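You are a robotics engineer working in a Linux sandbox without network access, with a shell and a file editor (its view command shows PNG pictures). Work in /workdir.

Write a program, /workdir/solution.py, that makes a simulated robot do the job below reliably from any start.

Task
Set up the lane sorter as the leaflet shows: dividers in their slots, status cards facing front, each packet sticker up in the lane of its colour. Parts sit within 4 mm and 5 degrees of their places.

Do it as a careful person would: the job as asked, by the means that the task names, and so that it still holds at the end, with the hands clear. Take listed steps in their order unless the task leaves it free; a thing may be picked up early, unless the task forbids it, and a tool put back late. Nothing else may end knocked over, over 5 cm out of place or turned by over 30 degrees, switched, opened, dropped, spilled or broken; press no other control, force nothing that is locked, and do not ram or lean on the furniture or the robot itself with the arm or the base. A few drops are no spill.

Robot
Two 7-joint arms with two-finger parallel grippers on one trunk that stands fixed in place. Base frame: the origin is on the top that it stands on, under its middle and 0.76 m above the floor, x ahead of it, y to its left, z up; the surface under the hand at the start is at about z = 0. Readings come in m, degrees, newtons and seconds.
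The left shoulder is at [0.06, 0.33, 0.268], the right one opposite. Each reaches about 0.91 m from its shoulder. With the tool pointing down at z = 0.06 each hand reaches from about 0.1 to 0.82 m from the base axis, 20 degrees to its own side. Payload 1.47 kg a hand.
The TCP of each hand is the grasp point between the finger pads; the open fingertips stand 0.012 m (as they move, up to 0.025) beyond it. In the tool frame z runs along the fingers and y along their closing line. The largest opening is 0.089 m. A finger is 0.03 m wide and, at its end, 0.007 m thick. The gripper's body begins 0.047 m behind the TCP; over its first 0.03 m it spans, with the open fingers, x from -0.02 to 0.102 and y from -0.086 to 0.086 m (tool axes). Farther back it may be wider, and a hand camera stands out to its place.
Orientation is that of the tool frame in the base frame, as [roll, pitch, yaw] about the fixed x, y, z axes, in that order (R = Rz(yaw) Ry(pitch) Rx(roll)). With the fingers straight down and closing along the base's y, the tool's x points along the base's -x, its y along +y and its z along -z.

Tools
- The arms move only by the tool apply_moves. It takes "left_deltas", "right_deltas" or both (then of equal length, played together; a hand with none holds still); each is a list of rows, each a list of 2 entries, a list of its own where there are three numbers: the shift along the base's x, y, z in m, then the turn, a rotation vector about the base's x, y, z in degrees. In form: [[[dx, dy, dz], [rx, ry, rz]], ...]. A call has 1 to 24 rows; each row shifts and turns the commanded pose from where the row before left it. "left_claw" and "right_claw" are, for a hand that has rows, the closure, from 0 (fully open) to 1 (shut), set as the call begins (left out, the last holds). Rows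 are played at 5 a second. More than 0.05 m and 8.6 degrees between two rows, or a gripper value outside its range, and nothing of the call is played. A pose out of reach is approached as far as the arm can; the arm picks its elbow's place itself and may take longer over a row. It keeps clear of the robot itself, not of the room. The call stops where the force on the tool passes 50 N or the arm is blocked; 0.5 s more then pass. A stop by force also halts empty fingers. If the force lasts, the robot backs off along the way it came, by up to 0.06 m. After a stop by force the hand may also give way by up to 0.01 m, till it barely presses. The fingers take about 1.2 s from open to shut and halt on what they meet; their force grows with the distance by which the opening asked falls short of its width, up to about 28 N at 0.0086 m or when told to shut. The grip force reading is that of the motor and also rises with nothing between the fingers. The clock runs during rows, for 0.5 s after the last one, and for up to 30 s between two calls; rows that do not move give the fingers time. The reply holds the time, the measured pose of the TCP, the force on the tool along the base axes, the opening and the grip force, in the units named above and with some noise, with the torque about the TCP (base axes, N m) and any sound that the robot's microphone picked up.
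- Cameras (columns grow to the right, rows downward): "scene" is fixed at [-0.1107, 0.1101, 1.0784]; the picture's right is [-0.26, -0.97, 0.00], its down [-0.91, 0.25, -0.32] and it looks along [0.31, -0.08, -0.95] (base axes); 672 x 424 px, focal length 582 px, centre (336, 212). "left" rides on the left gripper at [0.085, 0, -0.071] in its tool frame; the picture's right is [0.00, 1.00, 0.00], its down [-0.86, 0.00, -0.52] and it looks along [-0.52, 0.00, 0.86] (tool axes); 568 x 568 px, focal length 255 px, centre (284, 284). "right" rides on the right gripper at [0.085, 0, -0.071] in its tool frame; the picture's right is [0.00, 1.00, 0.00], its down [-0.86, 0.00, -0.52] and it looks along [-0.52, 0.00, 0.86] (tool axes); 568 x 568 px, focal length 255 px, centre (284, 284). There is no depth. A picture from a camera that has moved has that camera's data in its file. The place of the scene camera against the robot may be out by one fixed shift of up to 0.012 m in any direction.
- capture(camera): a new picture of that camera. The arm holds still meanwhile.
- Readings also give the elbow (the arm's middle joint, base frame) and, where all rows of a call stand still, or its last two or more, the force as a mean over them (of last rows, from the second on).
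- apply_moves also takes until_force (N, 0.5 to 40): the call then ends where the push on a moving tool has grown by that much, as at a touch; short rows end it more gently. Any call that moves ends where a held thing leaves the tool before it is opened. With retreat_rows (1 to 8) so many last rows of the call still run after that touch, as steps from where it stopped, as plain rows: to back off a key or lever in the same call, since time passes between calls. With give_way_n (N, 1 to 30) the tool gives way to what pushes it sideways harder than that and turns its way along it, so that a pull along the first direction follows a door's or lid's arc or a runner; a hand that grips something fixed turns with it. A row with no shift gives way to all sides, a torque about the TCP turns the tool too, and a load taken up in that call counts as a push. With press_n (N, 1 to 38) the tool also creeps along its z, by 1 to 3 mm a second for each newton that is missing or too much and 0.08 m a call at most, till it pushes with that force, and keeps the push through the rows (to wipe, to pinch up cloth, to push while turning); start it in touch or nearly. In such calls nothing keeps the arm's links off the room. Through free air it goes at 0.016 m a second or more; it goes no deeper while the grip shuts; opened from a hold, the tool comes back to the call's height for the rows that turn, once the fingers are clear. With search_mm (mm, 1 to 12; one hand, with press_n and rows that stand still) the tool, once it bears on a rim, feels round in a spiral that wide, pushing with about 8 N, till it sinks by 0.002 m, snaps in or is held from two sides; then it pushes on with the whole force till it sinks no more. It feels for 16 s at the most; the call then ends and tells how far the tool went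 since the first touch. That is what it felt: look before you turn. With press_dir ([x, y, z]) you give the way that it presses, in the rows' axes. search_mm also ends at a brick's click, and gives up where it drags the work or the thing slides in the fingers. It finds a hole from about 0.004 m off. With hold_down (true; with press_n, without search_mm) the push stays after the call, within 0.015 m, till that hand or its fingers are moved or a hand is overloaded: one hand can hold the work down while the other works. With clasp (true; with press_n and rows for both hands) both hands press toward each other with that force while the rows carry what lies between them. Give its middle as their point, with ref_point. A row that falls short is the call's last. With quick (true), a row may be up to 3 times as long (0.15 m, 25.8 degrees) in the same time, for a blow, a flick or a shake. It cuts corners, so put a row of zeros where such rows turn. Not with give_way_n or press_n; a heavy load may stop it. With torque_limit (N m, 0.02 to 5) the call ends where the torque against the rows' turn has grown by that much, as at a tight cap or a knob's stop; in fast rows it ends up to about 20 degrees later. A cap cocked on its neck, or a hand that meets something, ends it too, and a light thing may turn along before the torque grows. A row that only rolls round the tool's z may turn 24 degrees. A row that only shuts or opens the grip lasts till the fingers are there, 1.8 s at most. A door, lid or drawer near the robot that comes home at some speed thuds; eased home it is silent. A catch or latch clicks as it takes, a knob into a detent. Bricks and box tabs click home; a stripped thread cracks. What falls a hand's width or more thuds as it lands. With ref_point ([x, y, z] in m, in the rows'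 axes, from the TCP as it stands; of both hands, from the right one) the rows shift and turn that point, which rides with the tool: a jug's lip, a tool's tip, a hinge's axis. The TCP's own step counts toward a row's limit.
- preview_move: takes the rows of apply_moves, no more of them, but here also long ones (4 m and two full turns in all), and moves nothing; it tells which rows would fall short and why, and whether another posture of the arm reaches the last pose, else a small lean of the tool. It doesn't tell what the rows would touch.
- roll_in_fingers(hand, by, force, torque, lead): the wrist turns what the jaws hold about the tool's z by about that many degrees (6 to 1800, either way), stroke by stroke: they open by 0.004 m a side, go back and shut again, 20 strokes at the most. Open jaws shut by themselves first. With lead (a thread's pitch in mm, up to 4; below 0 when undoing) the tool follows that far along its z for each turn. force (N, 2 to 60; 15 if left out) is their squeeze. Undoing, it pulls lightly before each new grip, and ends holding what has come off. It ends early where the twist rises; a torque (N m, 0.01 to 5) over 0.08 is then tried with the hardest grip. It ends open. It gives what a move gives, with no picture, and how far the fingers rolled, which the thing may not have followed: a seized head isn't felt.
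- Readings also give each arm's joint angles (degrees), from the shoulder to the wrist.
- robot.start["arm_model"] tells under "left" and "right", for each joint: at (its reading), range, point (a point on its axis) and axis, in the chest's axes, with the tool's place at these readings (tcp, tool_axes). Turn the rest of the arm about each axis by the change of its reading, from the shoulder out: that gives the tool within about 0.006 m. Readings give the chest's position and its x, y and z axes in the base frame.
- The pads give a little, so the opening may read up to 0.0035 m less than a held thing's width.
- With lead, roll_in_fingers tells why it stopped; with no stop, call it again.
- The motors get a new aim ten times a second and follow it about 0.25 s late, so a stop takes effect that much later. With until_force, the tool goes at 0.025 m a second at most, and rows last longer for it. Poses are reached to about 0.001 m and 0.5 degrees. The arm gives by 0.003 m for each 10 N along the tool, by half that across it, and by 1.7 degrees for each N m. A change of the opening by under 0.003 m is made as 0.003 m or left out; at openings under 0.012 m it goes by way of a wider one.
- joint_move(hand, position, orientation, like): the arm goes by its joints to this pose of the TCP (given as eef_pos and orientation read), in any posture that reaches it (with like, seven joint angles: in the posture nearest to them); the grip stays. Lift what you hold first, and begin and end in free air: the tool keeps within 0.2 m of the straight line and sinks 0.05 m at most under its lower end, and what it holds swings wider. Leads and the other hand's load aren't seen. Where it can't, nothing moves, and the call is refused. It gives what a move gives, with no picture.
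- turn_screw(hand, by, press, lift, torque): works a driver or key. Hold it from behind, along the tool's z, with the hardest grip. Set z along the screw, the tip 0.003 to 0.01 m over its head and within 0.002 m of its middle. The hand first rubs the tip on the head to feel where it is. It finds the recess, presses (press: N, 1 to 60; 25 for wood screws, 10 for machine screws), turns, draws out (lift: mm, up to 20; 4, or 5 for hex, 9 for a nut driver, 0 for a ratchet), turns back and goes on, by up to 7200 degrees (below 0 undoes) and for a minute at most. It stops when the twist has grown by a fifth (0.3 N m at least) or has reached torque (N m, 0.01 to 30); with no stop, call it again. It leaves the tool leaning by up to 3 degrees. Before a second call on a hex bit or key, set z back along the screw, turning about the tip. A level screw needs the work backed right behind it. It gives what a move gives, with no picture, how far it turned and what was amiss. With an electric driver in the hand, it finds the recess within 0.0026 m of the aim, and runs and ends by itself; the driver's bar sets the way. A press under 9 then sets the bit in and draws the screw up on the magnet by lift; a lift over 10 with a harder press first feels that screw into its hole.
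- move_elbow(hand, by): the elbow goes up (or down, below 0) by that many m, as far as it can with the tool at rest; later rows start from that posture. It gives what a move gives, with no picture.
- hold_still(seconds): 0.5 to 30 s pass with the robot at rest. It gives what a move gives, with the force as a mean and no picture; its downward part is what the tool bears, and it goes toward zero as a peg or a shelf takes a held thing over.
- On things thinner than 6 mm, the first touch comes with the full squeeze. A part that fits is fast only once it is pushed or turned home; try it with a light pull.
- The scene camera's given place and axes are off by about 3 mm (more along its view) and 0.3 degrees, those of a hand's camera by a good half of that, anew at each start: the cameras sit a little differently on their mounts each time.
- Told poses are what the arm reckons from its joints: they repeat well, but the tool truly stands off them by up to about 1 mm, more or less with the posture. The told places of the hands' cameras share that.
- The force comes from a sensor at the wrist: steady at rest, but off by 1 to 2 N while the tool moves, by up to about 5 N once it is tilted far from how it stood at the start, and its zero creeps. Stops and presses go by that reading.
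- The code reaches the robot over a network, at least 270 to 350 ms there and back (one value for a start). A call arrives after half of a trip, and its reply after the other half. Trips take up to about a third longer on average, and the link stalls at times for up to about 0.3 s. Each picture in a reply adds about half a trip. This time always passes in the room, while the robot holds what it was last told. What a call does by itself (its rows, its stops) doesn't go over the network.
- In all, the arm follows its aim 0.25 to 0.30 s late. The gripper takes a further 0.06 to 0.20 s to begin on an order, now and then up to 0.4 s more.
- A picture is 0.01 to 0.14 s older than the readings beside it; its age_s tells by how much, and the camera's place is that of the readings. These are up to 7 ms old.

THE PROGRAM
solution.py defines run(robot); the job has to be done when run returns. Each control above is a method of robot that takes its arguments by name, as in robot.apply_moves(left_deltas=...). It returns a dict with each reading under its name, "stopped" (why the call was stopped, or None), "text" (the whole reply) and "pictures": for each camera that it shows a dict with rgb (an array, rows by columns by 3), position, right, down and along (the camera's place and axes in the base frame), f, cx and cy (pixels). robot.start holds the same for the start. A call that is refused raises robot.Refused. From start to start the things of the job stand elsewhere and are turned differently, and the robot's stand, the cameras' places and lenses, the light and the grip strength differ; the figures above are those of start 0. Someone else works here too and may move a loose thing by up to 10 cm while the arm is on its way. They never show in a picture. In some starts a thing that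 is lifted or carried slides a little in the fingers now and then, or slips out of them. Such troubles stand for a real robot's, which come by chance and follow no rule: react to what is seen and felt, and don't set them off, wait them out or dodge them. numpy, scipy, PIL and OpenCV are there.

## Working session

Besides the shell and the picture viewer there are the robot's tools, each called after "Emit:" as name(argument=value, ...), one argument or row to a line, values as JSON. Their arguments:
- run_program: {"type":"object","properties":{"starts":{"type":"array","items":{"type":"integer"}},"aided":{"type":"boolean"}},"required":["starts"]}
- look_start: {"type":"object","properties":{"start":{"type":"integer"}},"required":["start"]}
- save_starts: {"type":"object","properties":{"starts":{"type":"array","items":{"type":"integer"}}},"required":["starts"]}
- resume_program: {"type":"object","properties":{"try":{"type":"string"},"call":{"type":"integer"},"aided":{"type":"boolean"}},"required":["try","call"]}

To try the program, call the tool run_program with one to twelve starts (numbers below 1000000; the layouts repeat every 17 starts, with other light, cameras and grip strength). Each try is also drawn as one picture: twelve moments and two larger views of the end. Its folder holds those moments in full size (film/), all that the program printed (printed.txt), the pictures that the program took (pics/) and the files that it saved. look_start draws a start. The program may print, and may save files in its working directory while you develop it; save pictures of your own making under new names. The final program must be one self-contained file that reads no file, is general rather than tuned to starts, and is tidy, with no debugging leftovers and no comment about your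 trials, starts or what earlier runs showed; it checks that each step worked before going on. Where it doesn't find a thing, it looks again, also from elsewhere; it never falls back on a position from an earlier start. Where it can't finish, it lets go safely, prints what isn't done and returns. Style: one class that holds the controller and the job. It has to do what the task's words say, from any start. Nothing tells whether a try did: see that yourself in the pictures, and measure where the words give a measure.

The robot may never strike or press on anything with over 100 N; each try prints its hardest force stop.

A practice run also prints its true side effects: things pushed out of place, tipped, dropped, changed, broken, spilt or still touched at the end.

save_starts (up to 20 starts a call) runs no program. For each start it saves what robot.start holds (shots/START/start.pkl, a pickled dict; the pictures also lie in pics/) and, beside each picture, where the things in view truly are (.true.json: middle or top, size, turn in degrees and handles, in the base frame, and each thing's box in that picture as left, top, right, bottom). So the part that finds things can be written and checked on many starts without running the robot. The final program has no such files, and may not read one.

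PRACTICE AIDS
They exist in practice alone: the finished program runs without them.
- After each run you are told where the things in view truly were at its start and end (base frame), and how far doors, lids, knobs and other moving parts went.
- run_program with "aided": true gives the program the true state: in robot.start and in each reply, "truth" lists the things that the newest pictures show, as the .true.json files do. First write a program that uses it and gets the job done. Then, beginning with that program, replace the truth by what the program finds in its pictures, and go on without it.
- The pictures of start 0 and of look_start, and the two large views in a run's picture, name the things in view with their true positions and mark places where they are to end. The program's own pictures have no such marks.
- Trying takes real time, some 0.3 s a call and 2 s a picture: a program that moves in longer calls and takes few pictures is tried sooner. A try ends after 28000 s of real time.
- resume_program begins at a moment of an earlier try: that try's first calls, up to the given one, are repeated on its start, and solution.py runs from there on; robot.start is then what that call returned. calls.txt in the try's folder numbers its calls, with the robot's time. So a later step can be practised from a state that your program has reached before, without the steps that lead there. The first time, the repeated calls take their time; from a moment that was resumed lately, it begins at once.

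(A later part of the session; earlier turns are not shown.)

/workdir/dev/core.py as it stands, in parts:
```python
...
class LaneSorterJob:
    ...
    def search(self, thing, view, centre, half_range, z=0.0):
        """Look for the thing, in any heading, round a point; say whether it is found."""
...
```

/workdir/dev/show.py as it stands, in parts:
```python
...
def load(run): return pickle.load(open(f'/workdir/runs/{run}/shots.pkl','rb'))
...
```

```bash
cd /workdir; cat /tmp/st4.py 2>/dev/null | head -40; ls runs/056_start184 | head -20; head -c 3000 runs/056_start184/log.txt; sed -n 1,140p dev/core.py
```

```text
import pickle,glob,sys,numpy as np,collections
skip=('short lane divider','status card','stickered','sorter base')
C=collections.defaultdict(list)
for r in sorted(sum([glob.glob(f'runs/{p}*') for p in sys.argv[1:]],[])):
    S=pickle.load(open(r+'/shots.pkl','rb')); first={}; out={}
    for s in S:
        names=collections.Counter(t['name'] for t in s[4] or [])
        for t in s[4] or []:
            n=t['name']
            if any(k in n for k in skip) or names[n]>1 or 'centre' not in t: continue
            v=np.r_[np.array(t['centre'])*1000,t.get('yaw') or 0]
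            first.setdefault(n,v); d=(v-first[n]).round()
            if np.abs(d).max()>0 and np.abs(d[:3]).max()<100: out[n]=d.astype(int).tolist()
    for n,d in out.items(): C[n].append((r[-3:],max(map(abs,d[:3])),abs(d[3])))
    del S
for n,v in C.items(): print(n,len(v),'max mm',max(x[1] for x in v),'max deg',max(x[2] for x in v),[x[0] for x in v][:8])
calls.txt
film
film.png
log.txt
pics
printed.txt
shots.pkl
solution.py
[1 2s]  go l [470. 250. 340.  -0.   0.   0.] off [0.1 0.4 0.6] gap 88.8 F [-0.5  0.1  0. ] q [  78  -24  -55  110  -19   84 -152] ez 0.55 [ 8 42]  
[2 3s]  go r [ 478. -134.  340.   -0.    0.    0.] off [0.  0.  0.3] gap 88.8 F [ 0.2  0.  -0.8] q [  20   -3    5  102    0   81 -155] ez 0.56 [  9 -31]  
[4 9s]  go l [300. 300. 400. 170.   0.   0.] off [ 0.9 -0.1 -0.8] gap 88.8 F [ 0.  -0.2 -0.4] q [ 25 -44 -10 124  -7  99   7] ez 0.51 [-8 40]  
[4 9s] > seek right sorter base
[6 12s]    go r [290.   0. 340. -20.   0.   0.] off [0.6 0.2 0. ] gap 88.8 F [0.  0.3 0. ] q [  30  -16   22  114    6   81 -110] ez 0.56 [  2 -33]  
[8 13s]   > search sorter base 
[8 13s]      fit #0 sorter base 0.37 d [-3.6  0.7  0.  -1.3  0.   0. ] err [-5.   1.5 -0.5] -179.3
[8 13s]      fit #0 sorter base 1.00 d [-3.6 -4.   0.  -1.2  0.   0. ] err [ 0.8 -1.7 -0.5] 0.8
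[8 13s]      fit #0 sorter base 0.33 d [-9.   6.3  0.  -2.7  0.   0. ] err [113.8 -95.6  -0.5] -92.7
[8 13s]      fit #0 sorter base 0.09 d [26.4 -7.5  0.   6.6  0.   0. ] err [  -5.2 -121.5   -0.5] -179.4
[8 13s]      fit #0 sorter base 0.27 d [-1.4 -2.2  0.  -5.7  0.   0. ] err [  -3.9 -206.8   -0.5] 8.3
[8 13s]     < search True
[8 13s] > calibrate right
[10 17s]    go l [300. 409. 400. 170.   0.   0.] off [-0.5 -0.1  0. ] gap 88.8 F [ 0.1 -0.4  0.2] q [ 23 -46 -22 122 -16 102  -6] ez 0.51 [-9 41]  
[12 20s]    go r [ 260. -101.  220.  -30.    0.    0.] off [-0.1 -0.9 -0.5] gap 88.8 F [ 0.2  0.  -0.1] q [  30  -35   17  148   10   66 -111] ez 0.54 [ -5 -37]  
[16 26s]    go r [ 260.  -41.  280. -120.    0.    0.] off [-0.7  1.  -0.7] gap 88.8 F [0.1 0.  0.1] q [  8 -33  38 131  20  76 -23] ez 0.54 [ -6 -31]  
[20 32s]    go r [ 260.   19.  220. -210.    0.    0.] off [-0.2 -0.7  0.2] gap 88.8 F [0.2 0.  0. ] q [-16 -36  66 129  34  71  62] ez 0.52 [ -7 -24]  
[22 33s]    fit #1 sorter base 1.00 d [-0.1  0.6  0.  -0.2  0.   0. ] err [ 0.7 -1.1 -0.5] 0.6
[22 33s]    fit #2 sorter base 1.00 d [-0.9  1.5  0.  -0.1  0.   0. ] err [-0.  -0.2 -0.5] 0.7
[22 33s]    fit #3 sorter base 1.00 d [-0.1  2.5  0.  -0.1  0.   0. ] err [ 0.7  0.8 -0.5] 0.7
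[22 33s]   mount [-0.78, 1.04, 1.37, 0.0, 0.01, 0.18]
[22 33s] > read_leaflet 
[25 42s]    go r [400. -93. 320.   0. -20.   0.] off [-0.   0.3  0.5] gap 88.8 F [ 0.1  0.1 -0.2] q [  14  -27   22  132   -2   58 -144] ez 0.55 [ -3 -33]  
[27 43s]   > search leaflet 
[27 43s]      fit #4 leaflet 0.75 d [10.8 -7.3  0.   4.1  0.   0. ] 
[27 43s]      fit #4 leaflet 0.26 d [-0.4 17.9  0.  -3.3  0.   0. ] 
[27 43s]      fit #4 leaflet 0.34 d [-13.2  -2.1   0.    4.3   0.    0. ] 
[27 43s]      fit #4 leaflet 0.14 d [ 6.8 -9.2  0.   2.3  0.   0. ] 
[27 43s]      fit #4 leaflet 0.16 d [-14.8  15.7   0.   -3.9   0.    0. ] 
[27 43s]     < search True
[27 43s]   < read_leaflet ('yellow', 'blue', 'green', 'red')
[27 43s] > calibrate left
[29 50s]    go r [ 300. -493.  400. -170.    0.    0.] off [-1.6 -0.4 -0.2] gap 88.8 F [0.  0.1 0. ] q [-41 -34   4 119   2  95 -48] ez 0.54 [ -3"""Set up the lane sorter as its leaflet shows: dividers, then status cards, then packets.

Every thing is modelled as a few convex blocks. It is found in the hand cameras' pictures by
trying poses against colour maps, and measured by fitting its edges to those in the picture.
Poses are 4 x 4 matrices in m; the sizes of the things are listed in mm.
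"""
from contextlib import suppress
from heapq import heappop, heappush
from itertools import permutations, product
from types import SimpleNamespace as Record

import cv2
import numpy as np
from scipy.ndimage import grey_closing
from scipy.optimize import least_squares
from scipy.spatial.distance import cdist
from scipy.spatial.transform import Rotation

MM = 0.001
X, Y, Z, YAW, PITCH, ROLL = range(6)

# Rough colour of each kind of surface.
LOOKS = {
    'table': (55, 58, 66), 'grey': (180, 180, 180), 'black': (28, 28, 28),
    'paper': (220, 220, 220), 'rim': (195, 205, 220), 'clear': (80, 80, 80),
    'kraft': (175, 140, 85), 'yellow': (220, 190, 35), 'blue': (75, 135, 220),
    'green': (65, 175, 85), 'red': (220, 70, 60),
}
LOOK_NAMES = list(LOOKS)
PALETTE = np.array(list(LOOKS.values()), float)
COLOURS = ('yellow', 'blue', 'green', 'red')

# The sorter: x runs from the low front wall to the card holders, y to the left.
FLOOR = 14.5
WALL = 8 * MM
LANES = (142.5, 47.5, -47.5, -142.5)
DIVIDER_SEATS = (-95, 0, 95)
CARD_SEAT_X, CARD_SEAT_Z = 85, 75
TRIES = 14  # for each part
CLEARANCES = {'divider': 0.095, 'card': 0.055, 'packet': 0.045}
# Shifts, along and across the fingers, with which a part is offered to its seat.
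SEAT_TRIALS = ((0, 0), (1.5, 0), (-1.5, 0), (0, 1), (0, -1), (3, 0), (-3, 0))
# Seen from behind the fingers, a card seems to stand this much (m) farther along them.
CARD_BIAS = 0.001
# The rack's slots, the packets (length, width, height) and the leaflet's view from above.
DIVIDER_SLOTS = [(0, y, 9) for y in (5, 50, 95)]
CARD_SLOTS = [(x, -68.5, 9) for x in (-75, -25, 25, 75)]
PACKETS = {'yellow': (124, 52, 40), 'blue': (130, 50, 31),
           'green': (120, 54, 35), 'red': (126, 48, 46)}
TRAY_FLOOR = 4
PRINT_CONTRAST = 0.035
LEAFLET_LEAN = 60
LEAFLET_STICKERS = [(54.5, y) for y in (-89.4, -118.9, -148.5, -178.0)]

# A hand's frame is the tool's, flipped so that z points up and the camera sits at -x.
TOOL_DOWN = np.diag([-1.0, 1.0, -1.0])
FULL_OPENING = 0.089
FINGER_THICKNESS = 0.0145
SHOULDER_X, SHOULDER_Y = 0.06, 0.33
# What stands on the table of the arms and of the camera mast: x, y and radius.
ARM_FEET = np.array([(SHOULDER_X, SHOULDER_Y, 0.063), (SHOULDER_X, -SHOULDER_Y, 0.063)])
MAST_FOOT = (0, 0, 0.05)
SHOULDER_ROOM = 0.168  # a hand needs to be about this far from the middle of an arm's foot
SLIDING_SLACK = 0.008
WRIST_MIDDLE = -15
CARRY_Z = 0.22
APPROACH = 0.15
OPEN_X = 0.26  # from here outward a hand can turn without meeting the robot
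# Where a fallen part changes hands, and how far apart along it the two grips lie.
HANDOVER_PLACE = (0.34, 0.0, 0.27)
HANDS_APART = 0.05

# How far (pixels) from a model's edge the picture's is looked for, in each round of a fit.
WIDE_RADII, RADII = (9, 7, 5, 4), (4, 3, 2, 2)
# From close by, small faults of a model show, and fewer of its edges are met.
CLOSE_UP_AGREEMENT = 0.27
BLOCK_FACES = ((0, 1, 3, 2), (4, 6, 7, 5), (0, 4, 5, 1), (2, 3, 7, 6), (0, 2, 6, 4), (1, 5, 7, 3))
BLOCK_EDGES = [(a, a + bit) for a in range(8) for bit in (1, 2, 4) if not a & bit]


class LaneSorterJob:
    """The controller and the job."""

    def __init__(self, robot):
        self.robot = robot
        self.left, self.right = (
            Record(side=side, sign=sign, parent=None, load=None, span=0, mount=np.zeros(6))
            for side, sign in (('left', 1), ('right', -1)))
        self.take_readings(robot.start)
        self.base = self.model_base()
        self.rack = self.model_rack()
        self.leaflet = self.model_leaflet()
        self.dividers = [self.model_divider(number) for number in (1, 2, 3)]
        self.cards = {colour: self.model_card(colour) for colour in COLOURS}
        self.packets = {colour: self.model_packet(colour) for colour in COLOURS}
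        self.parts = [*self.dividers, *self.cards.values(), *self.packets.values()]
        self.part, self.failed_grips = self.parts[0], set()
        for part in self.parts:
            part.grip, part.done, part.doubts, part.tries = part.grips[0], False, [], TRIES
            part.origin = part.last_place = part.lie = None
            _, part.width, part.height = part.size
            part.middle = self.pose(z=part.height / 2, yaw=self.angles(part.grip)[0])
            # The turns that leave its outline as it is; the first two keep it upright.
            rolls = range(0, 360, 90 if abs(part.width - part.height) < 0.005 else 180)
            part.turns = [part.middle @ self.pose(yaw=yaw, roll=roll) @ np.linalg.inv(part.middle)
                          for roll, yaw in product(rolls, (0, 180))]

    # ---- The job ---------------------------------------------------------------------------

    def run(self):
        try:
            self.prepare()
            for _ in range(3):
                if self.shortfall(self.base.local) > SLIDING_SLACK:
                    self.slide_sorter()
                for part in self.parts:
                    self.install(part)
                if self.inspect():
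                    break
        except (RuntimeError, self.robot.Refused) as trouble:
            print(f'Stopped: {trouble}.')
        self.finish()

    def prepare(self):
        """Find the sorter, read the leaflet and give each part its seat."""
        for hand in (self.left, self.right):
            self.move(hand, self.level(hand.local, max(hand.local[Z, 3], 0.34)))
        self.use(self.right)
        self.locate(self.right, self.base, (0.29, 0.0))
        self.calibrate(self.right)
        order = self.read_leaflet()
        print('Lanes from left to right:', ', '.join(order))
        for divider, y in zip(self.dividers, DIVIDER_SEATS):
            divider.seat = self.pose_mm(0, y, FLOOR)
        for colour, y in zip(order, LANES):
            self.cards[colour].seat = self.pose_mm(CARD_SEAT_X, y, CARD_SEAT_Z)
            self.packets[colour].seat = self.pose_mm(0, y, FLOOR)
        # Tallest packet first: it can be gripped over the top of any that lies close by.
        self.parts = [*self.dividers, *(self.cards[colour] for colour in order),
                      *sorted(self.packets.values(), key=lambda packet: -packet.height)]
```

```bash
cd /workdir; cat > /tmp/st5.py <<'E'
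import pickle,sys,numpy as np
for r in sys.argv[1:]:
    S=pickle.load(open(r+'/shots.pkl','rb')); last=None
    print(r,len(S))
    for i,s in enumerate(S):
        for t in s[4] or []:
            if 'tall carton' in t['name']:
                v=np.r_[np.array(t['centre'])*1000,t.get('yaw') or 0].round()
                if last is None or (v!=last).any(): print('  chg',i,v,t.get('size'))
                else: print('  same',i,end=';')
                last=v
    print()
E
python /tmp/st5.py runs/056_start184 runs/057_start187; cat runs/056_start184/printed.txt; cat dev/wrap.py
```

```text
runs/056_start184 79
  chg 2 [317. 745. 143. -97.] [0.25, 0.272, 0.285]
  same 3;  same 4;  same 23;  same 24;  chg 57 [314. 750. 143. -98.] [0.25, 0.272, 0.285]
  same 58;  same 68;  same 69;  same 77;  same 78;
runs/057_start187 86
  chg 1 [317. 745. 143. -97.] [0.25, 0.272, 0.285]
  same 2;  same 3;  same 4;  chg 31 [317. 745. 143. -96.] [0.25, 0.272, 0.285]
  same 32;  same 64;  same 65;  same 69;  same 70;  same 75;  same 76;  same 80;  same 81;  same 82;  same 83;  same 84;  same 85;
Lanes from left to right: yellow, blue, green, red
The yellow card did not come to rest in its seat; lifting it again.
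The lane sorter is set up.


import pickle, time, traceback
np.set_printoptions(precision=1, suppress=True, linewidth=200)


class Spy:
    def __init__(s, robot): s._r = robot; s.truth = robot.start.get('truth'); s.last = robot.start; s.n = 0; s.pic = None
    def __getattr__(s, k):
        f = getattr(s._r, k)
        if not callable(f) or k == 'Refused': return f
        def g(**kw):
            s.n += 1
            r = f(**kw)
            if k == 'capture': s.truth = r.get('truth'); s.pic = r['pictures'][kw['camera']]
            elif k != 'preview_move':
                s.last = r
                if 'left_deltas' in kw and 'right_deltas' in kw: s.log('BOTH', r['stopped'], *[(h[0], r[h + '_eef_pos'], r[h + '_force'], r[h + '_wrist_torque'], r[h + '_finger_gap']) for h in ('left', 'right')], [l for l in r['text'].split('\n') if 'short' in l])
            elif 'fall short' in r['text']: s.log('PREVIEW', r['text'][:330].replace('\n', ' '))
            return r
        return g


class Dev(LaneSorterJob):
    def __init__(s, robot):
        s.f = open('log.txt', 'w'); s.shots = []; s.depth = 0
        super().__init__(Spy(robot)); s.robot.log = s.log
    def log(s, *a): print(f"[{s.robot.n} {s.robot.last.get('time_s', 0):.0f}s]", *a, file=s.f, flush=True)
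    def things(s): return [s.base, s.rack, s.leaflet, *s.parts]
    def state(s):
        nm = lambda p: None if p is None else getattr(p, 'name', None) or p.side
        return {t.name: (nm(t.parent), t.local, getattr(t, 'seat', None), getattr(t, 'done', None)) for t in s.things()}, (s.left.mount.copy(), s.right.mount.copy())
    def look(s, hand):
        v = super().look(hand); v.index = len(s.shots); v.truth = s.robot.truth
        pic = dict(s.robot.pic)
        rd = {k: x for k, x in s.robot.last.items() if k not in ('pictures', 'text', 'truth', 'arm_model')}
        s.shots.append(['', hand.side, pic, rd, s.robot.truth, s.state()])
        return v
    def terr(s, thing, truth):
        if not truth or thing.local is None: return ''
        n = thing.name
        n = ('lane sorter base' if n == 'sorter base' else 'divider rack' if n == 'rack' else 'short lane divider' if 'divider' in n
             else n.replace(' card', ' status card').replace(' packet', '-stickered packet'))
        P = s.where(thing); c = [t for t in truth if t['name'] == n]
        if not c: return ''
        mid = s.carry(P, (thing.corners.min(0) + thing.corners.max(0)) / 2)
        t = min(c, key=lambda t: np.linalg.norm(np.subtract(t['centre'], mid)))
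        d = (mid - t['centre']) @ P[:3, :3] * 1000
        dy = (s.angles(P)[0] - t['yaw'] - 90 + 180) % 360 - 180
        return f'err {d} {dy:.1f}'
    def fit(s, thing, view, free=(X, Y, YAW), reach=10):
        b = thing.local; a = super().fit(thing, view, free, reach)
        D = np.linalg.inv(b) @ thing.local
        s.log('  ' * s.depth, f'fit #{view.index} {thing.name} {a:.2f} d', np.r_[D[:3, 3] * 1000, s.angles(D)], s.terr(thing, view.truth))
        return a
    def search_fallen(s, part, views, centre):
        P, sc = super().search_fallen(part, views, centre); k = part.parent, part.local; part.parent, part.local = None, P @ np.linalg.inv(part.middle)
        T = [t for v in views for t in v.truth or []]
        s.log('  ' * s.depth, f'fallen #{views[0].index} {sc:.2f}', s.carry(np.linalg.inv(s.base.local) @ P, np.zeros(3)) * 1000, s.angles(np.linalg.inv(s.base.local) @ P), s.terr(part, T).rsplit(' ', 1)[0]); part.parent, part.local = k
        return P, sc
    def best_way(s, hand, ways):
        w = super().best_way(hand, ways)
        s.log('  ' * s.depth, 'way', len(ways), w and (w.hand.side, 'open', round(getattr(w, 'opening', 0) * 1000), (w.goal[:3, 3] * 1000).round(), s.angles(w.goal).round())); return w
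    def sliding_path(s):
        path = super().sliding_path(); s.log('PATH', [(*(p[:2, 3] * 1000).round().astype(int).tolist(), round(s.angles(p)[0])) for p in path[::-4][::-1]]); return path
    def probe(s, *a):
        r = super().probe(*a); s.score = r.max(); return r
    def go(s, hand, stance, step=0.04, opening=None, **o):
        try:
            r = super().go(hand, stance, step, opening, **o)
        finally:
            L = s.robot.last; txt = L['text']
            s.log('  ' * s.depth, 'go', hand.side[0], np.r_[stance[:3] * 1000, stance[3:]].round(), 'off', (hand.local[:3, 3] - stance[:3]) * 1000, f'gap {hand.opening*1000:.1f}',
                  'F', np.array(L[f'{hand.side}_force']), 'q', np.array(hand.joints).round().astype(int), f"ez {L[f'{hand.side}_elbow'][2]:.2f}", (np.array(L[f'{hand.side}_elbow'][:2])*100).astype(int), (L['stopped'] or '')[:70], ' '.join(l for l in txt.split('\n') if 'heard' in l))
        return r
    def run(s):
        try:
            super().run()
            if s.robot.truth is not None:
                s.robot.capture(camera='scene'); s.final(s.robot.truth)
        except Exception:
            s.log(traceback.format_exc()); print(traceback.format_exc()[-600:])
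        finally:
            pickle.dump(s.shots, open('shots.pkl', 'wb'))
    def final(s, T):
        b = [t for t in T if t['name'] == 'lane sorter base'][0]
        B = s.pose(b['centre'][0], b['centre'][1], 0, b['yaw'] + 90) @ s.pose(-0.001); o = []
        for p in s.parts:
            if not hasattr(p, 'seat'): continue
            k = p.parent, p.local; p.parent, p.local = None, B @ p.seat
            o.append(p.name[0] + p.name.split()[1][0] + ':' + s.terr(p, T)[4:].replace('  ', ' ')); p.parent, p.local = k
        s.log('FINAL', *o)


def _traced(name):
    def g(s, *a, **k):
        lab = ' '.join(getattr(x, 'name', None) or getattr(x, 'side', '') for x in a if isinstance(x, Record))
        s.log('  ' * s.depth + '>', name, lab); s.depth += 1
        try:
            r = getattr(LaneSorterJob, name)(s, *a, **k)
            if name in ('search', 'check', 'is_seated', 'inspect', 'read_leaflet'): s.log('  ' * s.depth + '<', name, r)
            if name == 'calibrate': s.log('  mount', a[0].mount.round(2).tolist())
            return r
        except Exception as e:
            s.log('  ' * s.depth + '!', name, e); raise
        finally: s.depth -= 1
    setattr(Dev, name, g)


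for _n in 'calibrate read_leaflet install pick place check is_seated inspect finish seek search show take_stock put_back change_posture find_fallen take_up hand_over drag_clear slide_sorter carry_sorter'.split(): _traced(_n)


def run(robot):
    Dev(robot).run()
```

```bash
cd /workdir; grep -n "go l" runs/056_start184/log.txt | sed -E 's/off \[[^]]*\]//; s/ +/ /g' | awk '{print}' | python3 -c "
import sys,re
for l in sys.stdin:
    m=re.search(r'ez ([\d.]+) \[ ?(-?\d+) (-?\d+)\]',l); g=re.search(r'go l \[ ?(-?[\d.]+) (-?[\d.]+)',l)
    if m and (int(m[3])>=54 or float(g[2])>440): print(l.strip()[:170])
"; grep -n "def " dev/core.py
```

```text
43:[43 74s] go l [321. 307. 340. 20. 0. 0.] gap 88.8 F [0.5 0.3 0. ] q [ 82 -67 -37 130 -36 108 -106] ez 0.42 [ 5 58]
219:[248 364s] go l [215. 241. 72. 269. -0. 0.] gap 22.8 F [-0.4 0.5 -0.4] q [ 63 -69 -54 181 -54 68 154] ez 0.40 [-2 58]
221:[251 367s] go l [216. 241. 71. 270. -0. -0.] gap 2.0 F [-1.4 0.3 -0.6] q [ 63 -69 -54 181 -54 68 153] ez 0.40 [-2 58]
222:[252 369s] go l [215. 241. 106. 269. -0. 0.] gap 2.0 F [-0.1 0.3 -0.4] q [ 66 -76 -45 178 -45 77 153] ez 0.38 [-1 59]
224:[254 371s] go l [215. 241. 220. 269. 0. 0.] gap 2.0 F [-0.3 0.3 -1. ] q [ 75 -77 -29 161 -28 94 155] ez 0.38 [ 1 60]
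225:[255 372s] go l [260. 241. 220. 269. 0. 0.] gap 2.0 F [-0.3 0. -0.7] q [ 76 -70 -36 157 -34 90 152] ez 0.41 [ 2 59]
245:[276 405s] go l [374. 242. 220. 270. 0. 0.] gap 20.1 F [-0.3 0.4 -0.5] q [ 85 -54 -54 141 -42 81 144] ez 0.47 [ 8 55]
247:[282 410s] go l [315. 241. 220. 270. 0. 0.] gap 22.8 F [ 0. 0.3 -0.4] q [ 79 -61 -45 150 -39 85 148] ez 0.44 [ 5 57]
248:[283 412s] go l [315. 241. 112. 270. 0. 0.] gap 22.8 F [-0.2 0.5 -0.3] q [ 78 -57 -62 161 -53 67 150] ez 0.45 [ 5 56]
250:[286 417s] go l [315. 241. 72. 270. -0. 0.] gap 22.8 F [ 0. 0.7 -0.3] q [ 81 -51 -71 163 -60 58 151] ez 0.46 [ 7 55]
252:[289 420s] go l [316. 241. 72. 270. -0. -0.] gap 2.0 F [-0.4 0.1 -0.5] q [ 81 -51 -71 163 -60 59 152] ez 0.47 [ 7 55]
253:[290 422s] go l [316. 241. 107. 270. 0. 0.] gap 2.0 F [-0.1 0.4 -0.7] q [ 78 -56 -62 162 -54 66 150] ez 0.45 [ 5 56]
255:[292 424s] go l [315. 242. 220. 270. 0. 0.] gap 2.0 F [-0.3 0.5 -0.8] q [ 79 -62 -45 150 -39 84 147] ez 0.44 [ 4 57]
274:[311 453s] go l [300. 407. 400. 170. 0. 0.] gap 20.1 F [-0.1 0.3 -0.6] q [ 96 -81 -31 128 -38 125 41] ez 0.36 [11 60] stopped in row 10 (left hand): the arm was block
276:[312 454s] go l [290. 334. 400. 155. 0. 0.] gap 20.1 F [-0.2 0.4 -0.7] q [ 97 -75 -29 120 -36 127 40] ez 0.39 [11 59]
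84:    def __init__(self, robot):
110:    def run(self):
124:    def prepare(self):
143:    def calibrate(self, hand):
155:    def read_leaflet(self):
171:    def install(self, part):
196:    def pick(self, hand, part):
231:    def confirm(self, hand, part):
236:    def place(self, hand, part):
261:    def base_stayed(self, hand):
268:    def check(self, hand, part):
273:    def is_seated(self, part, view, most_aside=0.0035, most_up=0.0035):
289:    def inspect(self):
306:    def finish(self):
318:    def shortfall(self, pose):
323:    def slide_sorter(self):
352:    def carry_sorter(self, hands, path):
367:    def sliding_path(self):
395:    def look_down(self, hand, x, y, z, yaw, opening=None):
402:    def locate(self, hand, thing, centre):
406:    def locate_rack(self, hand):
411:    def seek(self, hand, thing, centres, z=0.0):
421:    def find(self, hand, part):
452:    def take_stock(self, view):
473:    def other_packets(self, part, view, centre):
479:    def look_at(self, hand, part):
496:    def choose_grip(self, hand, part):
513:    def finger_margins(self, part, view):
524:    def draw_aside(self, hand, part, side):
531:    def centre_in_lane(self, hand, part):
538:    def drag(self, hand, part, touch, pull):
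546:    def set_opening(self, hand, opening):
549:    def grasp(self, hand, part, span):
558:    def holds(hand):
561:    def take_on(self, hand, part):
569:    def let_go(self, hand, support):
574:    def put_back(self, hand):
592:    def find_fallen(self, hand, part):
614:    def take_up(self, hand, part):
650:    def side_grip(self, part, turn, along):
657:    def ways_up(self, part):
684:    def drag_clear(self, hand, part):
690:        def was_tried(shift):
693:        def crowding(shift):
714:    def best_way(self, hand, ways):
724:    def obstacles(self, part):
735:    def headroom(self, pose, opening, obstacles):
744:    def hold_out(self, hand):
750:    def show(self, hand, packet):
763:    def hand_over(self, giver, part):
794:    def pose(x=0.0, y=0.0, z=0.0, yaw=0.0, pitch=0.0, roll=0.0):
800:    def pose_mm(self, x=0.0, y=0.0, z=0.0, *angles):
804:    def angles(pose):
809:    def carry(pose, points):
813:    def difference(first, second):
818:    def where(self, thing):
822:    def known_things(self):
826:    def edge_points(self, things):
829:    def attach(self, thing, parent):
838:    def block(xs, ys, zs):
842:    def fence(xs, ys, z, margin):
853:    def model(name, blocks, probes, agreement=0.5, corner_radius=0, thin=False, **details):
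884:    def model_base(self):
909:    def model_rack(self):
920:    def model_leaflet(self):
929:    def model_divider(self, number):
937:    def model_card(self, colour):
949:    def model_packet(self, colour):
972:    def fingertip(opening):
978:    def look(self, hand):
1007:    def camera(self, view):
1011:    def project(self, view, points):
1017:    def lookup(array, pixels, *layer):
1024:    def chroma(rgb):
1027:    def colour_maps(self, view):
1050:    def strange_lines(self, view, part):
1077:    def direction(steps):
1081:    def cast(self, view, pixels):
1104:    def unhidden(self, view, points):
1112:    def outline(self, view, thing):
1140:    def edge_pixels(self, outline, pose):
1143:    def edge_strength(self, outline, pose, radius):
1156:    def nearest_edges(self, outline, pose, radius):
1169:    def shift(self, thing, free, steps):
1176:    def align(self, thing, view, free, reach):
1195:    def refine(self, thing, views, free, hand=None, radii=RADII):
1209:        def set_values(trial):
1214:        def across(outline):
1217:        def misfit(trial, goals, weights):
1231:    def agreement(self, outline, pose):
1240:    def fit(self, thing, view, free=(X, Y, YAW), reach=10):
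1246:    def fit_mount(self, hand, views):
1263:    def probe(self, thing, view, places, z):
1280:    def likeness(self, thing, view, pose):
1284:    def search(self, thing, view, centre, half_range, z=0.0):
1313:    def search_fallen(self, part, views, centre):
1326:        def unpack(guesses):
1330:        def rate(guesses, maps):
1375:    def track(self, thing, view, free=(X, Y, YAW), reach=10, demand=None):
1383:    def has_its_colour(self, card, view):
1387:    def orient(self, part, views, turns):
1403:    def rows_in_sight(self, part, view, rows):
1408:    def sticker_contrast(self, packet, view):
1418:    def print_contrast(self, card, view):
1429:    def take_readings(self, readings):
1444:    def level(self, pose, z=None, rise=0.0):
1450:    def wrist_angle(hand, stance):
1455:    def stance(self, hand, pose, wrist):
1461:    def strain(self, hand, pose):
1469:    def route(start, end):
1485:    def rows(self, start, end, step, turn=8):
1492:    def rows_through(poses):
1497:    def plan(self, hand, goal):
1511:    def go(self, hand, stance, step=0.04, opening=None, **options):
1524:    def move(self, hand, goal, **options):
1528:    def is_at(self, hand, goal):
1532:    def expect(self, hand, goal):
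1538:    def come_over(self, hand, goal, clearance, opening=None):
1546:    def reach_down(self, hand, goal, opening):
1553:    def feel_down(self, hand, goal, force):
1560:    def travel(self, hand, goal, opening=None):
1575:    def change_posture(self, hand, stance):
1590:    def side_limit(self, hand):
1596:    def park(self, hand):
1601:    def other(self, hand):
1604:    def use(self, hand):
1609:def run(robot):
```

View /workdir/runs/056_start184/film.png

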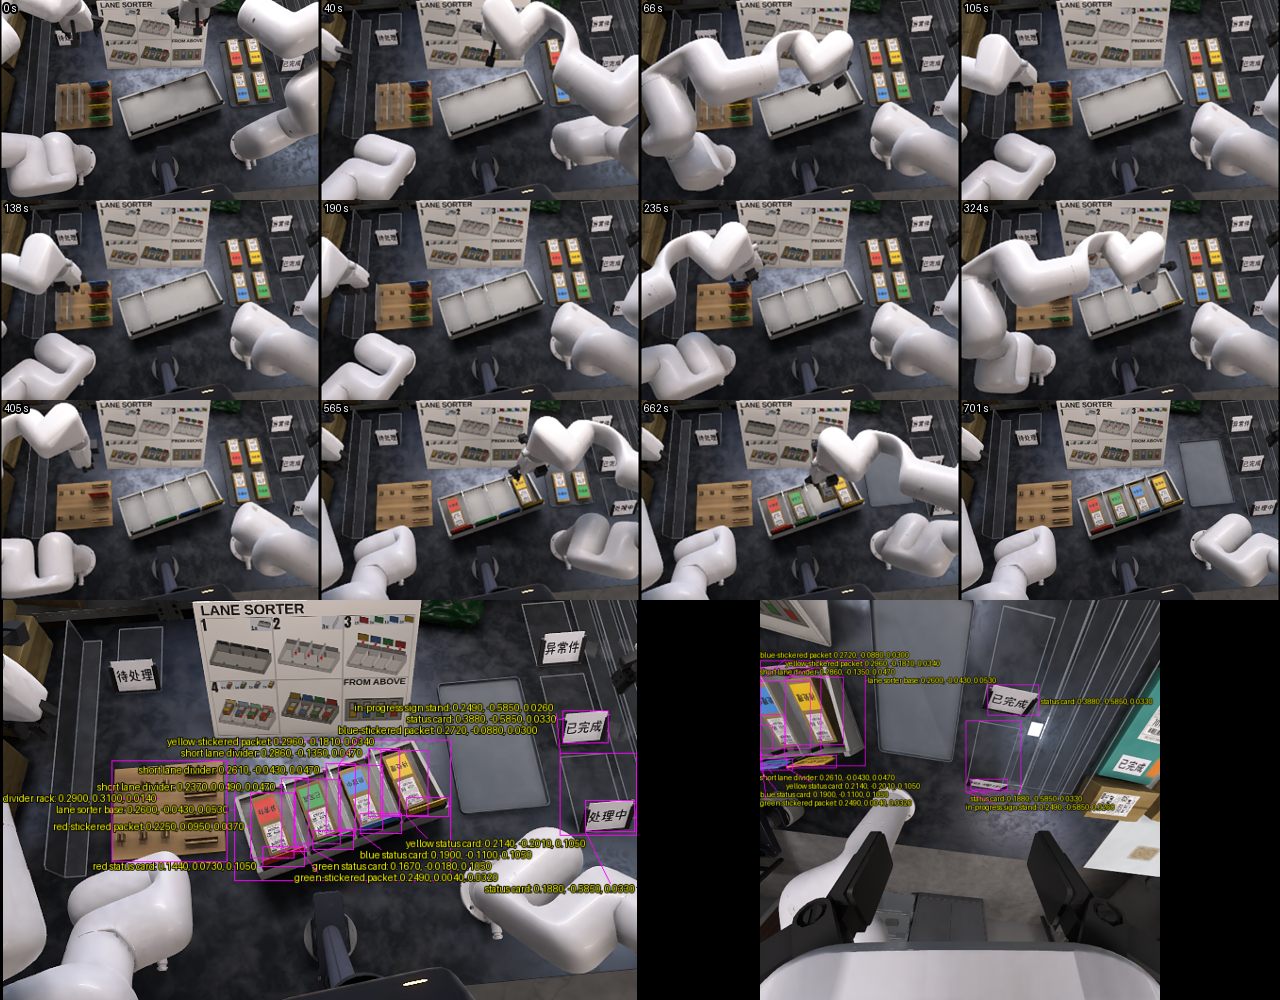

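```bash
cd /workdir; grep -H "was block" runs/05[0-7]*/log.txt | sed -E 's/off \[[^]]*\]//; s/ +/ /g' | cut -c1-220; echo; ls -d runs/05[0-7]* | wc -l; sed -n 1425,1610p dev/core.py
```

```text
runs/054_start167/log.txt:[327 471s] go l [300. 407. 400. 170. 0. 0.] gap 20.1 F [ 0.5 0.3 -0.2] q [103 -82 -34 134 -39 119 39] ez 0.35 [15 59] stopped in row 8 (left hand): the arm was blocked (forearm on somethin 
runs/056_start184/log.txt:[311 453s] go l [300. 407. 400. 170. 0. 0.] gap 20.1 F [-0.1 0.3 -0.6] q [ 96 -81 -31 128 -38 125 41] ez 0.36 [11 60] stopped in row 10 (left hand): the arm was blocked; the commanded pose 
runs/057_start187/log.txt:[46 76s] go l [260. 328. 340. 20. 0. 0.] gap 88.9 F [ 0. -0.2 0.1] q [ 88 -80 -29 136 -33 118 -86] ez 0.37 [ 7 61] stopped in row 24 (left hand): the arm was blocked; the commanded pose 

55
                yield np.mean(1 - brightness / filled) / PRINT_CONTRAST

    # ---- Moving ----------------------------------------------------------------------------

    def take_readings(self, readings):
        """Keep the hands' state; raise if one of them has lost what it held."""
        for hand in (self.left, self.right):
            tool = Rotation.from_euler('xyz', readings[f'{hand.side}_orientation'], degrees=True)
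            hand.local = np.eye(4)
            hand.local[:3, :3] = tool.as_matrix() @ TOOL_DOWN
            hand.local[:3, 3] = readings[f'{hand.side}_eef_pos']
            hand.opening = readings[f'{hand.side}_finger_gap']
            hand.joints = readings[f'{hand.side}_joint angles']
        for hand in (self.left, self.right):
            if hand.load is not None and not self.holds(hand):
                self.attach(hand.load, None)
                hand.load = None
                raise RuntimeError('it slipped out of the fingers')

    def level(self, pose, z=None, rise=0.0):
        """The hand's pose with the jaws level, at height z or raised by so much."""
        height = pose[Z, 3] + rise if z is None else z
        return self.pose(*pose[:2, 3], height, *self.angles(pose)[:2])

    @staticmethod
    def wrist_angle(hand, stance):
        """What the last joint reads at a stance while the elbow is up."""
        bearing = np.arctan2(stance[Y] - hand.sign * SHOULDER_Y, stance[X] - SHOULDER_X)
        return hand.sign * (stance[YAW] - np.degrees(bearing)) - 180

    def stance(self, hand, pose, wrist):
        """A pose as (x, y, z, yaw, pitch, roll), its yaw wound to bring the wrist near an angle."""
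        stance = np.r_[pose[:3, 3], self.angles(pose)]
        stance[YAW] += hand.sign * 360 * round((wrist - self.wrist_angle(hand, stance)) / 360)
        return stance

    def strain(self, hand, pose):
        """How awkward a pose is: with the wrist wound up, or drawn in close to the shoulder."""
        wrist = self.wrist_angle(hand, self.stance(hand, pose, WRIST_MIDDLE))
        x, y, _ = self.carry(pose, np.array([0, 0, 0.25]))
        cramped = max(0.195 - np.hypot(x - SHOULDER_X, y - hand.sign * SHOULDER_Y), 0)
        return 0.05 * abs(wrist) + max(abs(wrist - WRIST_MIDDLE) - 110, 0) + 3000 * cramped

    @staticmethod
    def route(start, end):
        """Stances that lead from one to another: up, out into the open, across, in, and down."""
        across = np.linalg.norm(end[:2] - start[:2])
        turn = abs(end[YAW] - start[YAW])
        if across < 0.004 and turn < 2:
            return [start, end]
        stances = [np.r_[each[:2], max(each[Z], CARRY_Z), each[3:]] for each in (start, end)]
        if across > 0.12 or turn > 30:
            stances[1:1] = [np.r_[max(each[X], OPEN_X), each[1:]] for each in stances]
        route = [start]
        for stance in stances:
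            if all((np.abs(stance - other) > (0.004, 0.004, 0.004, 2, 2, 2)).any()
                   for other in (route[-1], end)):
                route.append(stance)
        return [*route, end]

    def rows(self, start, end, step, turn=8):
        """Rows of at most so many m and degrees that lead from one stance to another."""
        change = end - start
        count = int(max(np.linalg.norm(change[:3]) / step, np.linalg.norm(change[3:]) / turn)) + 1
        return self.rows_through([self.pose(*each) for each in np.linspace(start, end, count + 1)])

    @staticmethod
    def rows_through(poses):
        return [[(after[:3, 3] - before[:3, 3]).tolist(),
                 Rotation.from_matrix(after[:3, :3] @ before[:3, :3].T)
                 .as_rotvec(degrees=True).tolist()] for before, after in zip(poses, poses[1:])]

    def plan(self, hand, goal):
        """The route to a pose, winding the wrist the better way, and whether the arm can do it."""
        start = self.stance(hand, hand.local, hand.joints[6])
        ends = [self.stance(hand, goal, wrist) for wrist in (-100, 100)]
        wrists = {round(self.wrist_angle(hand, end)): end for end in ends}
        usable = [wrist for wrist in wrists if abs(wrist - WRIST_MIDDLE) < 205]
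        usable.sort(key=lambda wrist: abs(wrist - WRIST_MIDDLE) + abs(wrist - hand.joints[6]) / 10)
        routes = [self.route(start, wrists[wrist]) for wrist in usable]
        for route in routes:
            rows = [row for leg in zip(route, route[1:]) for row in self.rows(*leg, 1, 90)]
            if 'fall short' not in self.robot.preview_move(**{f'{hand.side}_deltas': rows})['text']:
                return route, True
        return routes[0], False

    def go(self, hand, stance, step=0.04, opening=None, **options):
        """Go straight to a stance; return why the robot stopped, if it did."""
        rows = self.rows(self.stance(hand, hand.local, hand.joints[6]), stance, step)
        if opening is not None:
            options[f'{hand.side}_claw'] = float(np.clip(1 - opening / FULL_OPENING, 0, 1))
        for first in range(0, len(rows), 24):
            options[f'{hand.side}_deltas'] = rows[first:first + 24]
            reply = self.robot.apply_moves(**options)
            self.take_readings(reply)
            if reply['stopped']:
                return reply['stopped']
        return None

    def move(self, hand, goal, **options):
        """Go straight to a pose that is near."""
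        return self.go(hand, self.stance(hand, goal, hand.joints[6]), **options)

    def is_at(self, hand, goal):
        distance, turn = self.difference(hand.local, goal)
        return distance < 0.004 and turn < 2

    def expect(self, hand, goal):
        """If the hand has not got to a pose, give up the grip that is being tried."""
        if not self.is_at(hand, goal):
            self.failed_grips.add((hand.side, id(self.part.grip)))
            raise RuntimeError('the hand did not get where it should')

    def come_over(self, hand, goal, clearance, opening=None):
        """Come straight down through free air to stand so high over a pose."""
        above, near = self.level(goal, CARRY_Z), self.level(goal, rise=clearance)
        self.travel(hand, above, opening)
        self.expect(hand, above)
        self.move(hand, near, step=0.025)
        self.expect(hand, near)

    def reach_down(self, hand, goal, opening):
        """Come along the fingers to a pose; say whether a touch ended that early."""
        above = goal @ self.pose(z=APPROACH)
        self.travel(hand, above, opening)
        self.expect(hand, above)
        return self.feel_down(hand, goal, 3)

    def feel_down(self, hand, goal, force):
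        """Go slowly to a pose; say whether the hand touched something on the way."""
        touched = self.move(hand, goal, step=0.005, until_force=force)
        if not touched:
            self.expect(hand, goal)
        return bool(touched)

    def travel(self, hand, goal, opening=None):
        """Take the hand as near as it gets to a pose, over everything that stands on the table."""
        route, _ = self.plan(hand, goal)
        for start, stance in zip(route, route[1:]):
            last_and_high = stance is route[-1] and start[Z] > CARRY_Z - 0.01
            stopped = self.go(hand, stance, opening=opening if last_and_high else None)
            if stopped and 'force' in stopped:
                raise RuntimeError(f'the {hand.side} arm met something on its way')
            elbow_out = hand.joints[1] < -80 or abs(hand.joints[2]) > 70
            roomy = stance[X] >= OPEN_X and abs(self.wrist_angle(hand, stance)) < 130
            if (elbow_out and roomy) or not self.is_at(hand, self.pose(*stance)):
                self.change_posture(hand, stance)
        if opening is not None and abs(hand.opening - opening) > 0.003:
            self.set_opening(hand, opening)

    def change_posture(self, hand, stance):
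        """Try to get to a stance by the joints, well above the table, with the elbow up."""
        high = max(stance[Z], 0.3)
        self.move(hand, self.pose(z=high - hand.local[Z, 3]) @ hand.local)
        wrist = self.wrist_angle(hand, stance)
        like = [wrist + 180 - hand.sign * stance[YAW], -25, 0, hand.joints[3], 0, 75,
                np.clip(wrist, -170, 170)]
        tool = Rotation.from_matrix(self.pose(*stance)[:3, :3] @ TOOL_DOWN)
        with suppress(self.robot.Refused):
            self.take_readings(self.robot.joint_move(
                hand=hand.side, position=[float(stance[X]), float(stance[Y]), float(high)],
                orientation=tool.as_euler('xyz', degrees=True).tolist(),
                like=[float(angle) for angle in like]))
        self.move(hand, self.pose(*stance))

    def side_limit(self, hand):
        """How far (y) to a hand's own side the air over the table is free."""
        if self.base.local is None:
            return hand.sign * 0.3
        return self.base.local[Y, 3] + hand.sign * 0.45

    def park(self, hand):
        goal = self.pose(0.3, self.side_limit(hand), 0.4, hand.sign * 170)
        if not self.is_at(hand, goal):
            self.travel(hand, goal)

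    def other(self, hand):
        return self.right if hand is self.left else self.left

    def use(self, hand):
        """Make room for this hand by parking the other."""
        self.park(self.other(hand))


def run(robot):
    LaneSorterJob(robot).run()
```

```bash
cd /workdir; sed -n 262,285p runs/056_start184/log.txt | sed -E 's/ +/ /g' | cut -c1-240; cat runs/056_start184/calls.txt | sed -n 305,316p | cut -c1-250; python - <<'E'
import json,glob
seen={}
for f in glob.glob('/workdir/shots/*/pics/*.true.json')+glob.glob('/workdir/shots/*/*.true.json'):
    T=json.load(open(f))
    T=T if isinstance(T,list) else T.get('things',T)
    for t in T:
        if 'centre' in t: seen.setdefault(t['name'],[]).append((t['centre'],t.get('size'),t.get('yaw')))
for n,v in seen.items(): print(n,len(v),v[0],v[-1][0])
E
```

```text
[302 440s] fit #51 sorter base 1.00 d [ 0.3 -0.1 0. -0. 0. 0. ] err [ 0.8 0.5 -0.5] 0.1
[303 442s] go l [144. 74. 138. 104. -0. -0.] off [-0.1 0. 0. ] gap 20.1 F [-0.1 0.5 -0.7] q [138 -70 -61 158 -56 81 42] ez 0.40 [28 47] 
[303 442s] > check left red card
[305 444s] go l [144. 74. 220. 104. -0. -0.] off [-0.5 0.8 0.6] gap 20.1 F [ 0. 0.3 -0.6] q [140 -70 -48 149 -44 91 41] ez 0.40 [28 47] 
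[306 446s] go l [202. 88. 220. 104. -0. 0.] off [-1. -1. 0.4] gap 20.1 F [-0.2 0.7 -0.6] q [134 -73 -51 146 -48 96 33] ez 0.38 [27 49] 
[308 448s] fit #52 sorter base 0.98 d [ 0.4 -0.2 0. 0. 0. 0. ] err [ 1. 0.3 -0.5] 0.1
[308 448s] > is_seated red card 
[308 448s] fit #52 red card 1.00 d [ 0. 0. -0.8 0. 0. -0. ] err [ 0.8 -1.3 -0.8] 0.1
[308 448s] < is_seated True
[308 448s] < check True
[308 448s] > install red packet
[310 450s] go l [260. 87. 220. 104. -0. -0.] off [ 0.9 0.3 -0.2] gap 20.1 F [-0.2 0.4 -0.6] q [133 -74 -56 140 -53 98 25] ez 0.38 [27 49] 
[311 453s] go l [300. 407. 400. 170. 0. 0.] off [ -9.9 -73.1 -41. ] gap 20.1 F [-0.1 0.3 -0.6] q [ 96 -81 -31 128 -38 125 41] ez 0.36 [11 60] stopped in row 10 (left hand): the arm was blocked; the commanded pose 
[311 453s] > change_posture left
[312 454s] go l [290. 334. 400. 155. 0. 0.] off [-0.1 -0.6 -0.2] gap 20.1 F [-0.2 0.4 -0.7] q [ 97 -75 -29 120 -36 127 40] ez 0.39 [11 59] 
[314 459s] go l [300. 407. 400. 170. 0. 0.] off [ 0.2 -0.2 0.3] gap 20.1 F [-0.2 0.4 -0.7] q [-17 -41 -1 123 0 98 -27] ez 0.52 [-8 28] 
[314 459s] > seek right red packet
[316 464s] go r [ 340. -373. 340. -20. 0. 0.] off [-0.1 -0.6 0.8] gap 88.8 F [ 0.2 -0.4 0.7] q [ 4 -39 -9 131 -6 87 -163] ez 0.53 [ -8 -34] 
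[318 465s] > search red packet 
[318 465s] fit #53 red packet 0.96 d [-1.1 0.2 0. 0.8 0. 0. ] err [0.4 1.8 0. ] -0.2
[318 465s] fit #53 red packet 0.35 d [-0.7 10.9 0. 14.2 0. 0. ] err [ 30.6 -29.7 0. ] -88.8
[318 465s] fit #53 red packet 0.23 d [ 3.2 -4.4 0. -0.9 0. 0. ] err [35. 29.9 0. ] 90.1
[318 465s] fit #53 red packet 0.20 d [8.9 0.9 0. 1. 0. 0. ] err [ 29.5 -24.4 0.1] -62.0
[318 465s] fit #53 red packet 0.52 d [ 9.8 -1. 0. 0.6 0. 0. ] err [99. -1.5 0. ] 179.6
305 444.2 s apply_moves
306 446.3 s apply_moves
307 447.7 s hold_still
308 448.1 s capture
309 448.8 s preview_move
310 450.0 s apply_moves
311 452.9 s apply_moves
312 454.3 s apply_moves
313 457.6 s joint_move
314 458.7 s apply_moves
315 459.1 s preview_move
316 463.9 s apply_moves
lane sorter base 66 ([0.314, 0.071, 0.053], [0.396, 0.178, 0.105], -85.0) [0.241, -0.033, 0.053]
short lane divider 198 ([0.34, 0.505, 0.042], [0.003, 0.158, 0.065], -90.0) [0.258, 0.321, 0.042]
yellow status card 66 ([0.315, 0.342, 0.039], [0.078, 0.002, 0.06], -90.0) [0.234, 0.248, 0.039]
blue status card 66 ([0.415, 0.342, 0.039], [0.078, 0.002, 0.06], -90.0) [0.334, 0.249, 0.039]
green status card 66 ([0.265, 0.342, 0.039], [0.078, 0.002, 0.06], -90.0) [0.184, 0.248, 0.039]
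red status card 66 ([0.365, 0.342, 0.039], [0.078, 0.002, 0.06], -90.0) [0.284, 0.249, 0.039]
yellow-stickered packet 66 ([0.462, -0.339, 0.024], [0.052, 0.124, 0.04], -97.0) [0.403, -0.432, 0.024]
blue-stickered packet 66 ([0.318, -0.235, 0.02], [0.05, 0.13, 0.031], -97.0) [0.249, -0.342, 0.02]
green-stickered packet 63 ([0.308, -0.321, 0.022], [0.054, 0.12, 0.035], -97.0) [0.247, -0.428, 0.022]
red-stickered packet 66 ([0.473, -0.254, 0.027], [0.048, 0.126, 0.046], -97.0) [0.405, -0.346, 0.027]
lane sorter leaflet 66 ([0.549, 0.065, 0.133], [0.42, 0.193, 0.265], -88.0) [0.513, -0.041, 0.133]
divider rack 54 ([0.34, 0.41, 0.014], [0.23, 0.2, 0.027], -90.0) [0.258, 0.316, 0.014]
left end divider 30 ([0.495, 0.594, 0.045], [0.045, 0.56, 0.09], -91.0) [0.495, 0.444, 0.045]
status card 36 ([0.652, 0.479, 0.033], [0.09, 0.068, 0.001], -91.0) [0.602, 0.179, 0.033]
packet tray 21 ([0.332, -0.341, 0.007], [0.19, 0.31, 0.014], -89.0) [0.326, -0.387, 0.007]
packing slip 12 ([0.898, -0.345, 0.117], None, None) [0.898, -0.345, 0.117]
crumpled green bag 15 ([0.74, -0.534, 0.03], [0.19, 0.112, 0.06], -104.0) [0.74, -0.334, 0.03]
rolled grey bag 9 ([0.838, -0.225, 0.005], [0.156, 0.05, 0.066], -79.0) [0.838, -0.225, 0.005]
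battered carton 3 ([0.993, -0.173, 0.218], [0.228, 0.272, 0.19], -49.0) [0.993, -0.173, 0.218]
pending sign stand 6 ([0.663, 0.377, 0.026], [0.104, 0.176, 0.052], -91.0) [0.663, 0.178, 0.026]
in-progress sign stand 3 ([0.249, -0.785, 0.026], [0.104, 0.176, 0.052], -90.0) [0.249, -0.785, 0.026]
tall carton 3 ([0.367, 0.845, 0.143], [0.25, 0.272, 0.285], -97.0) [0.367, 0.845, 0.143]
```

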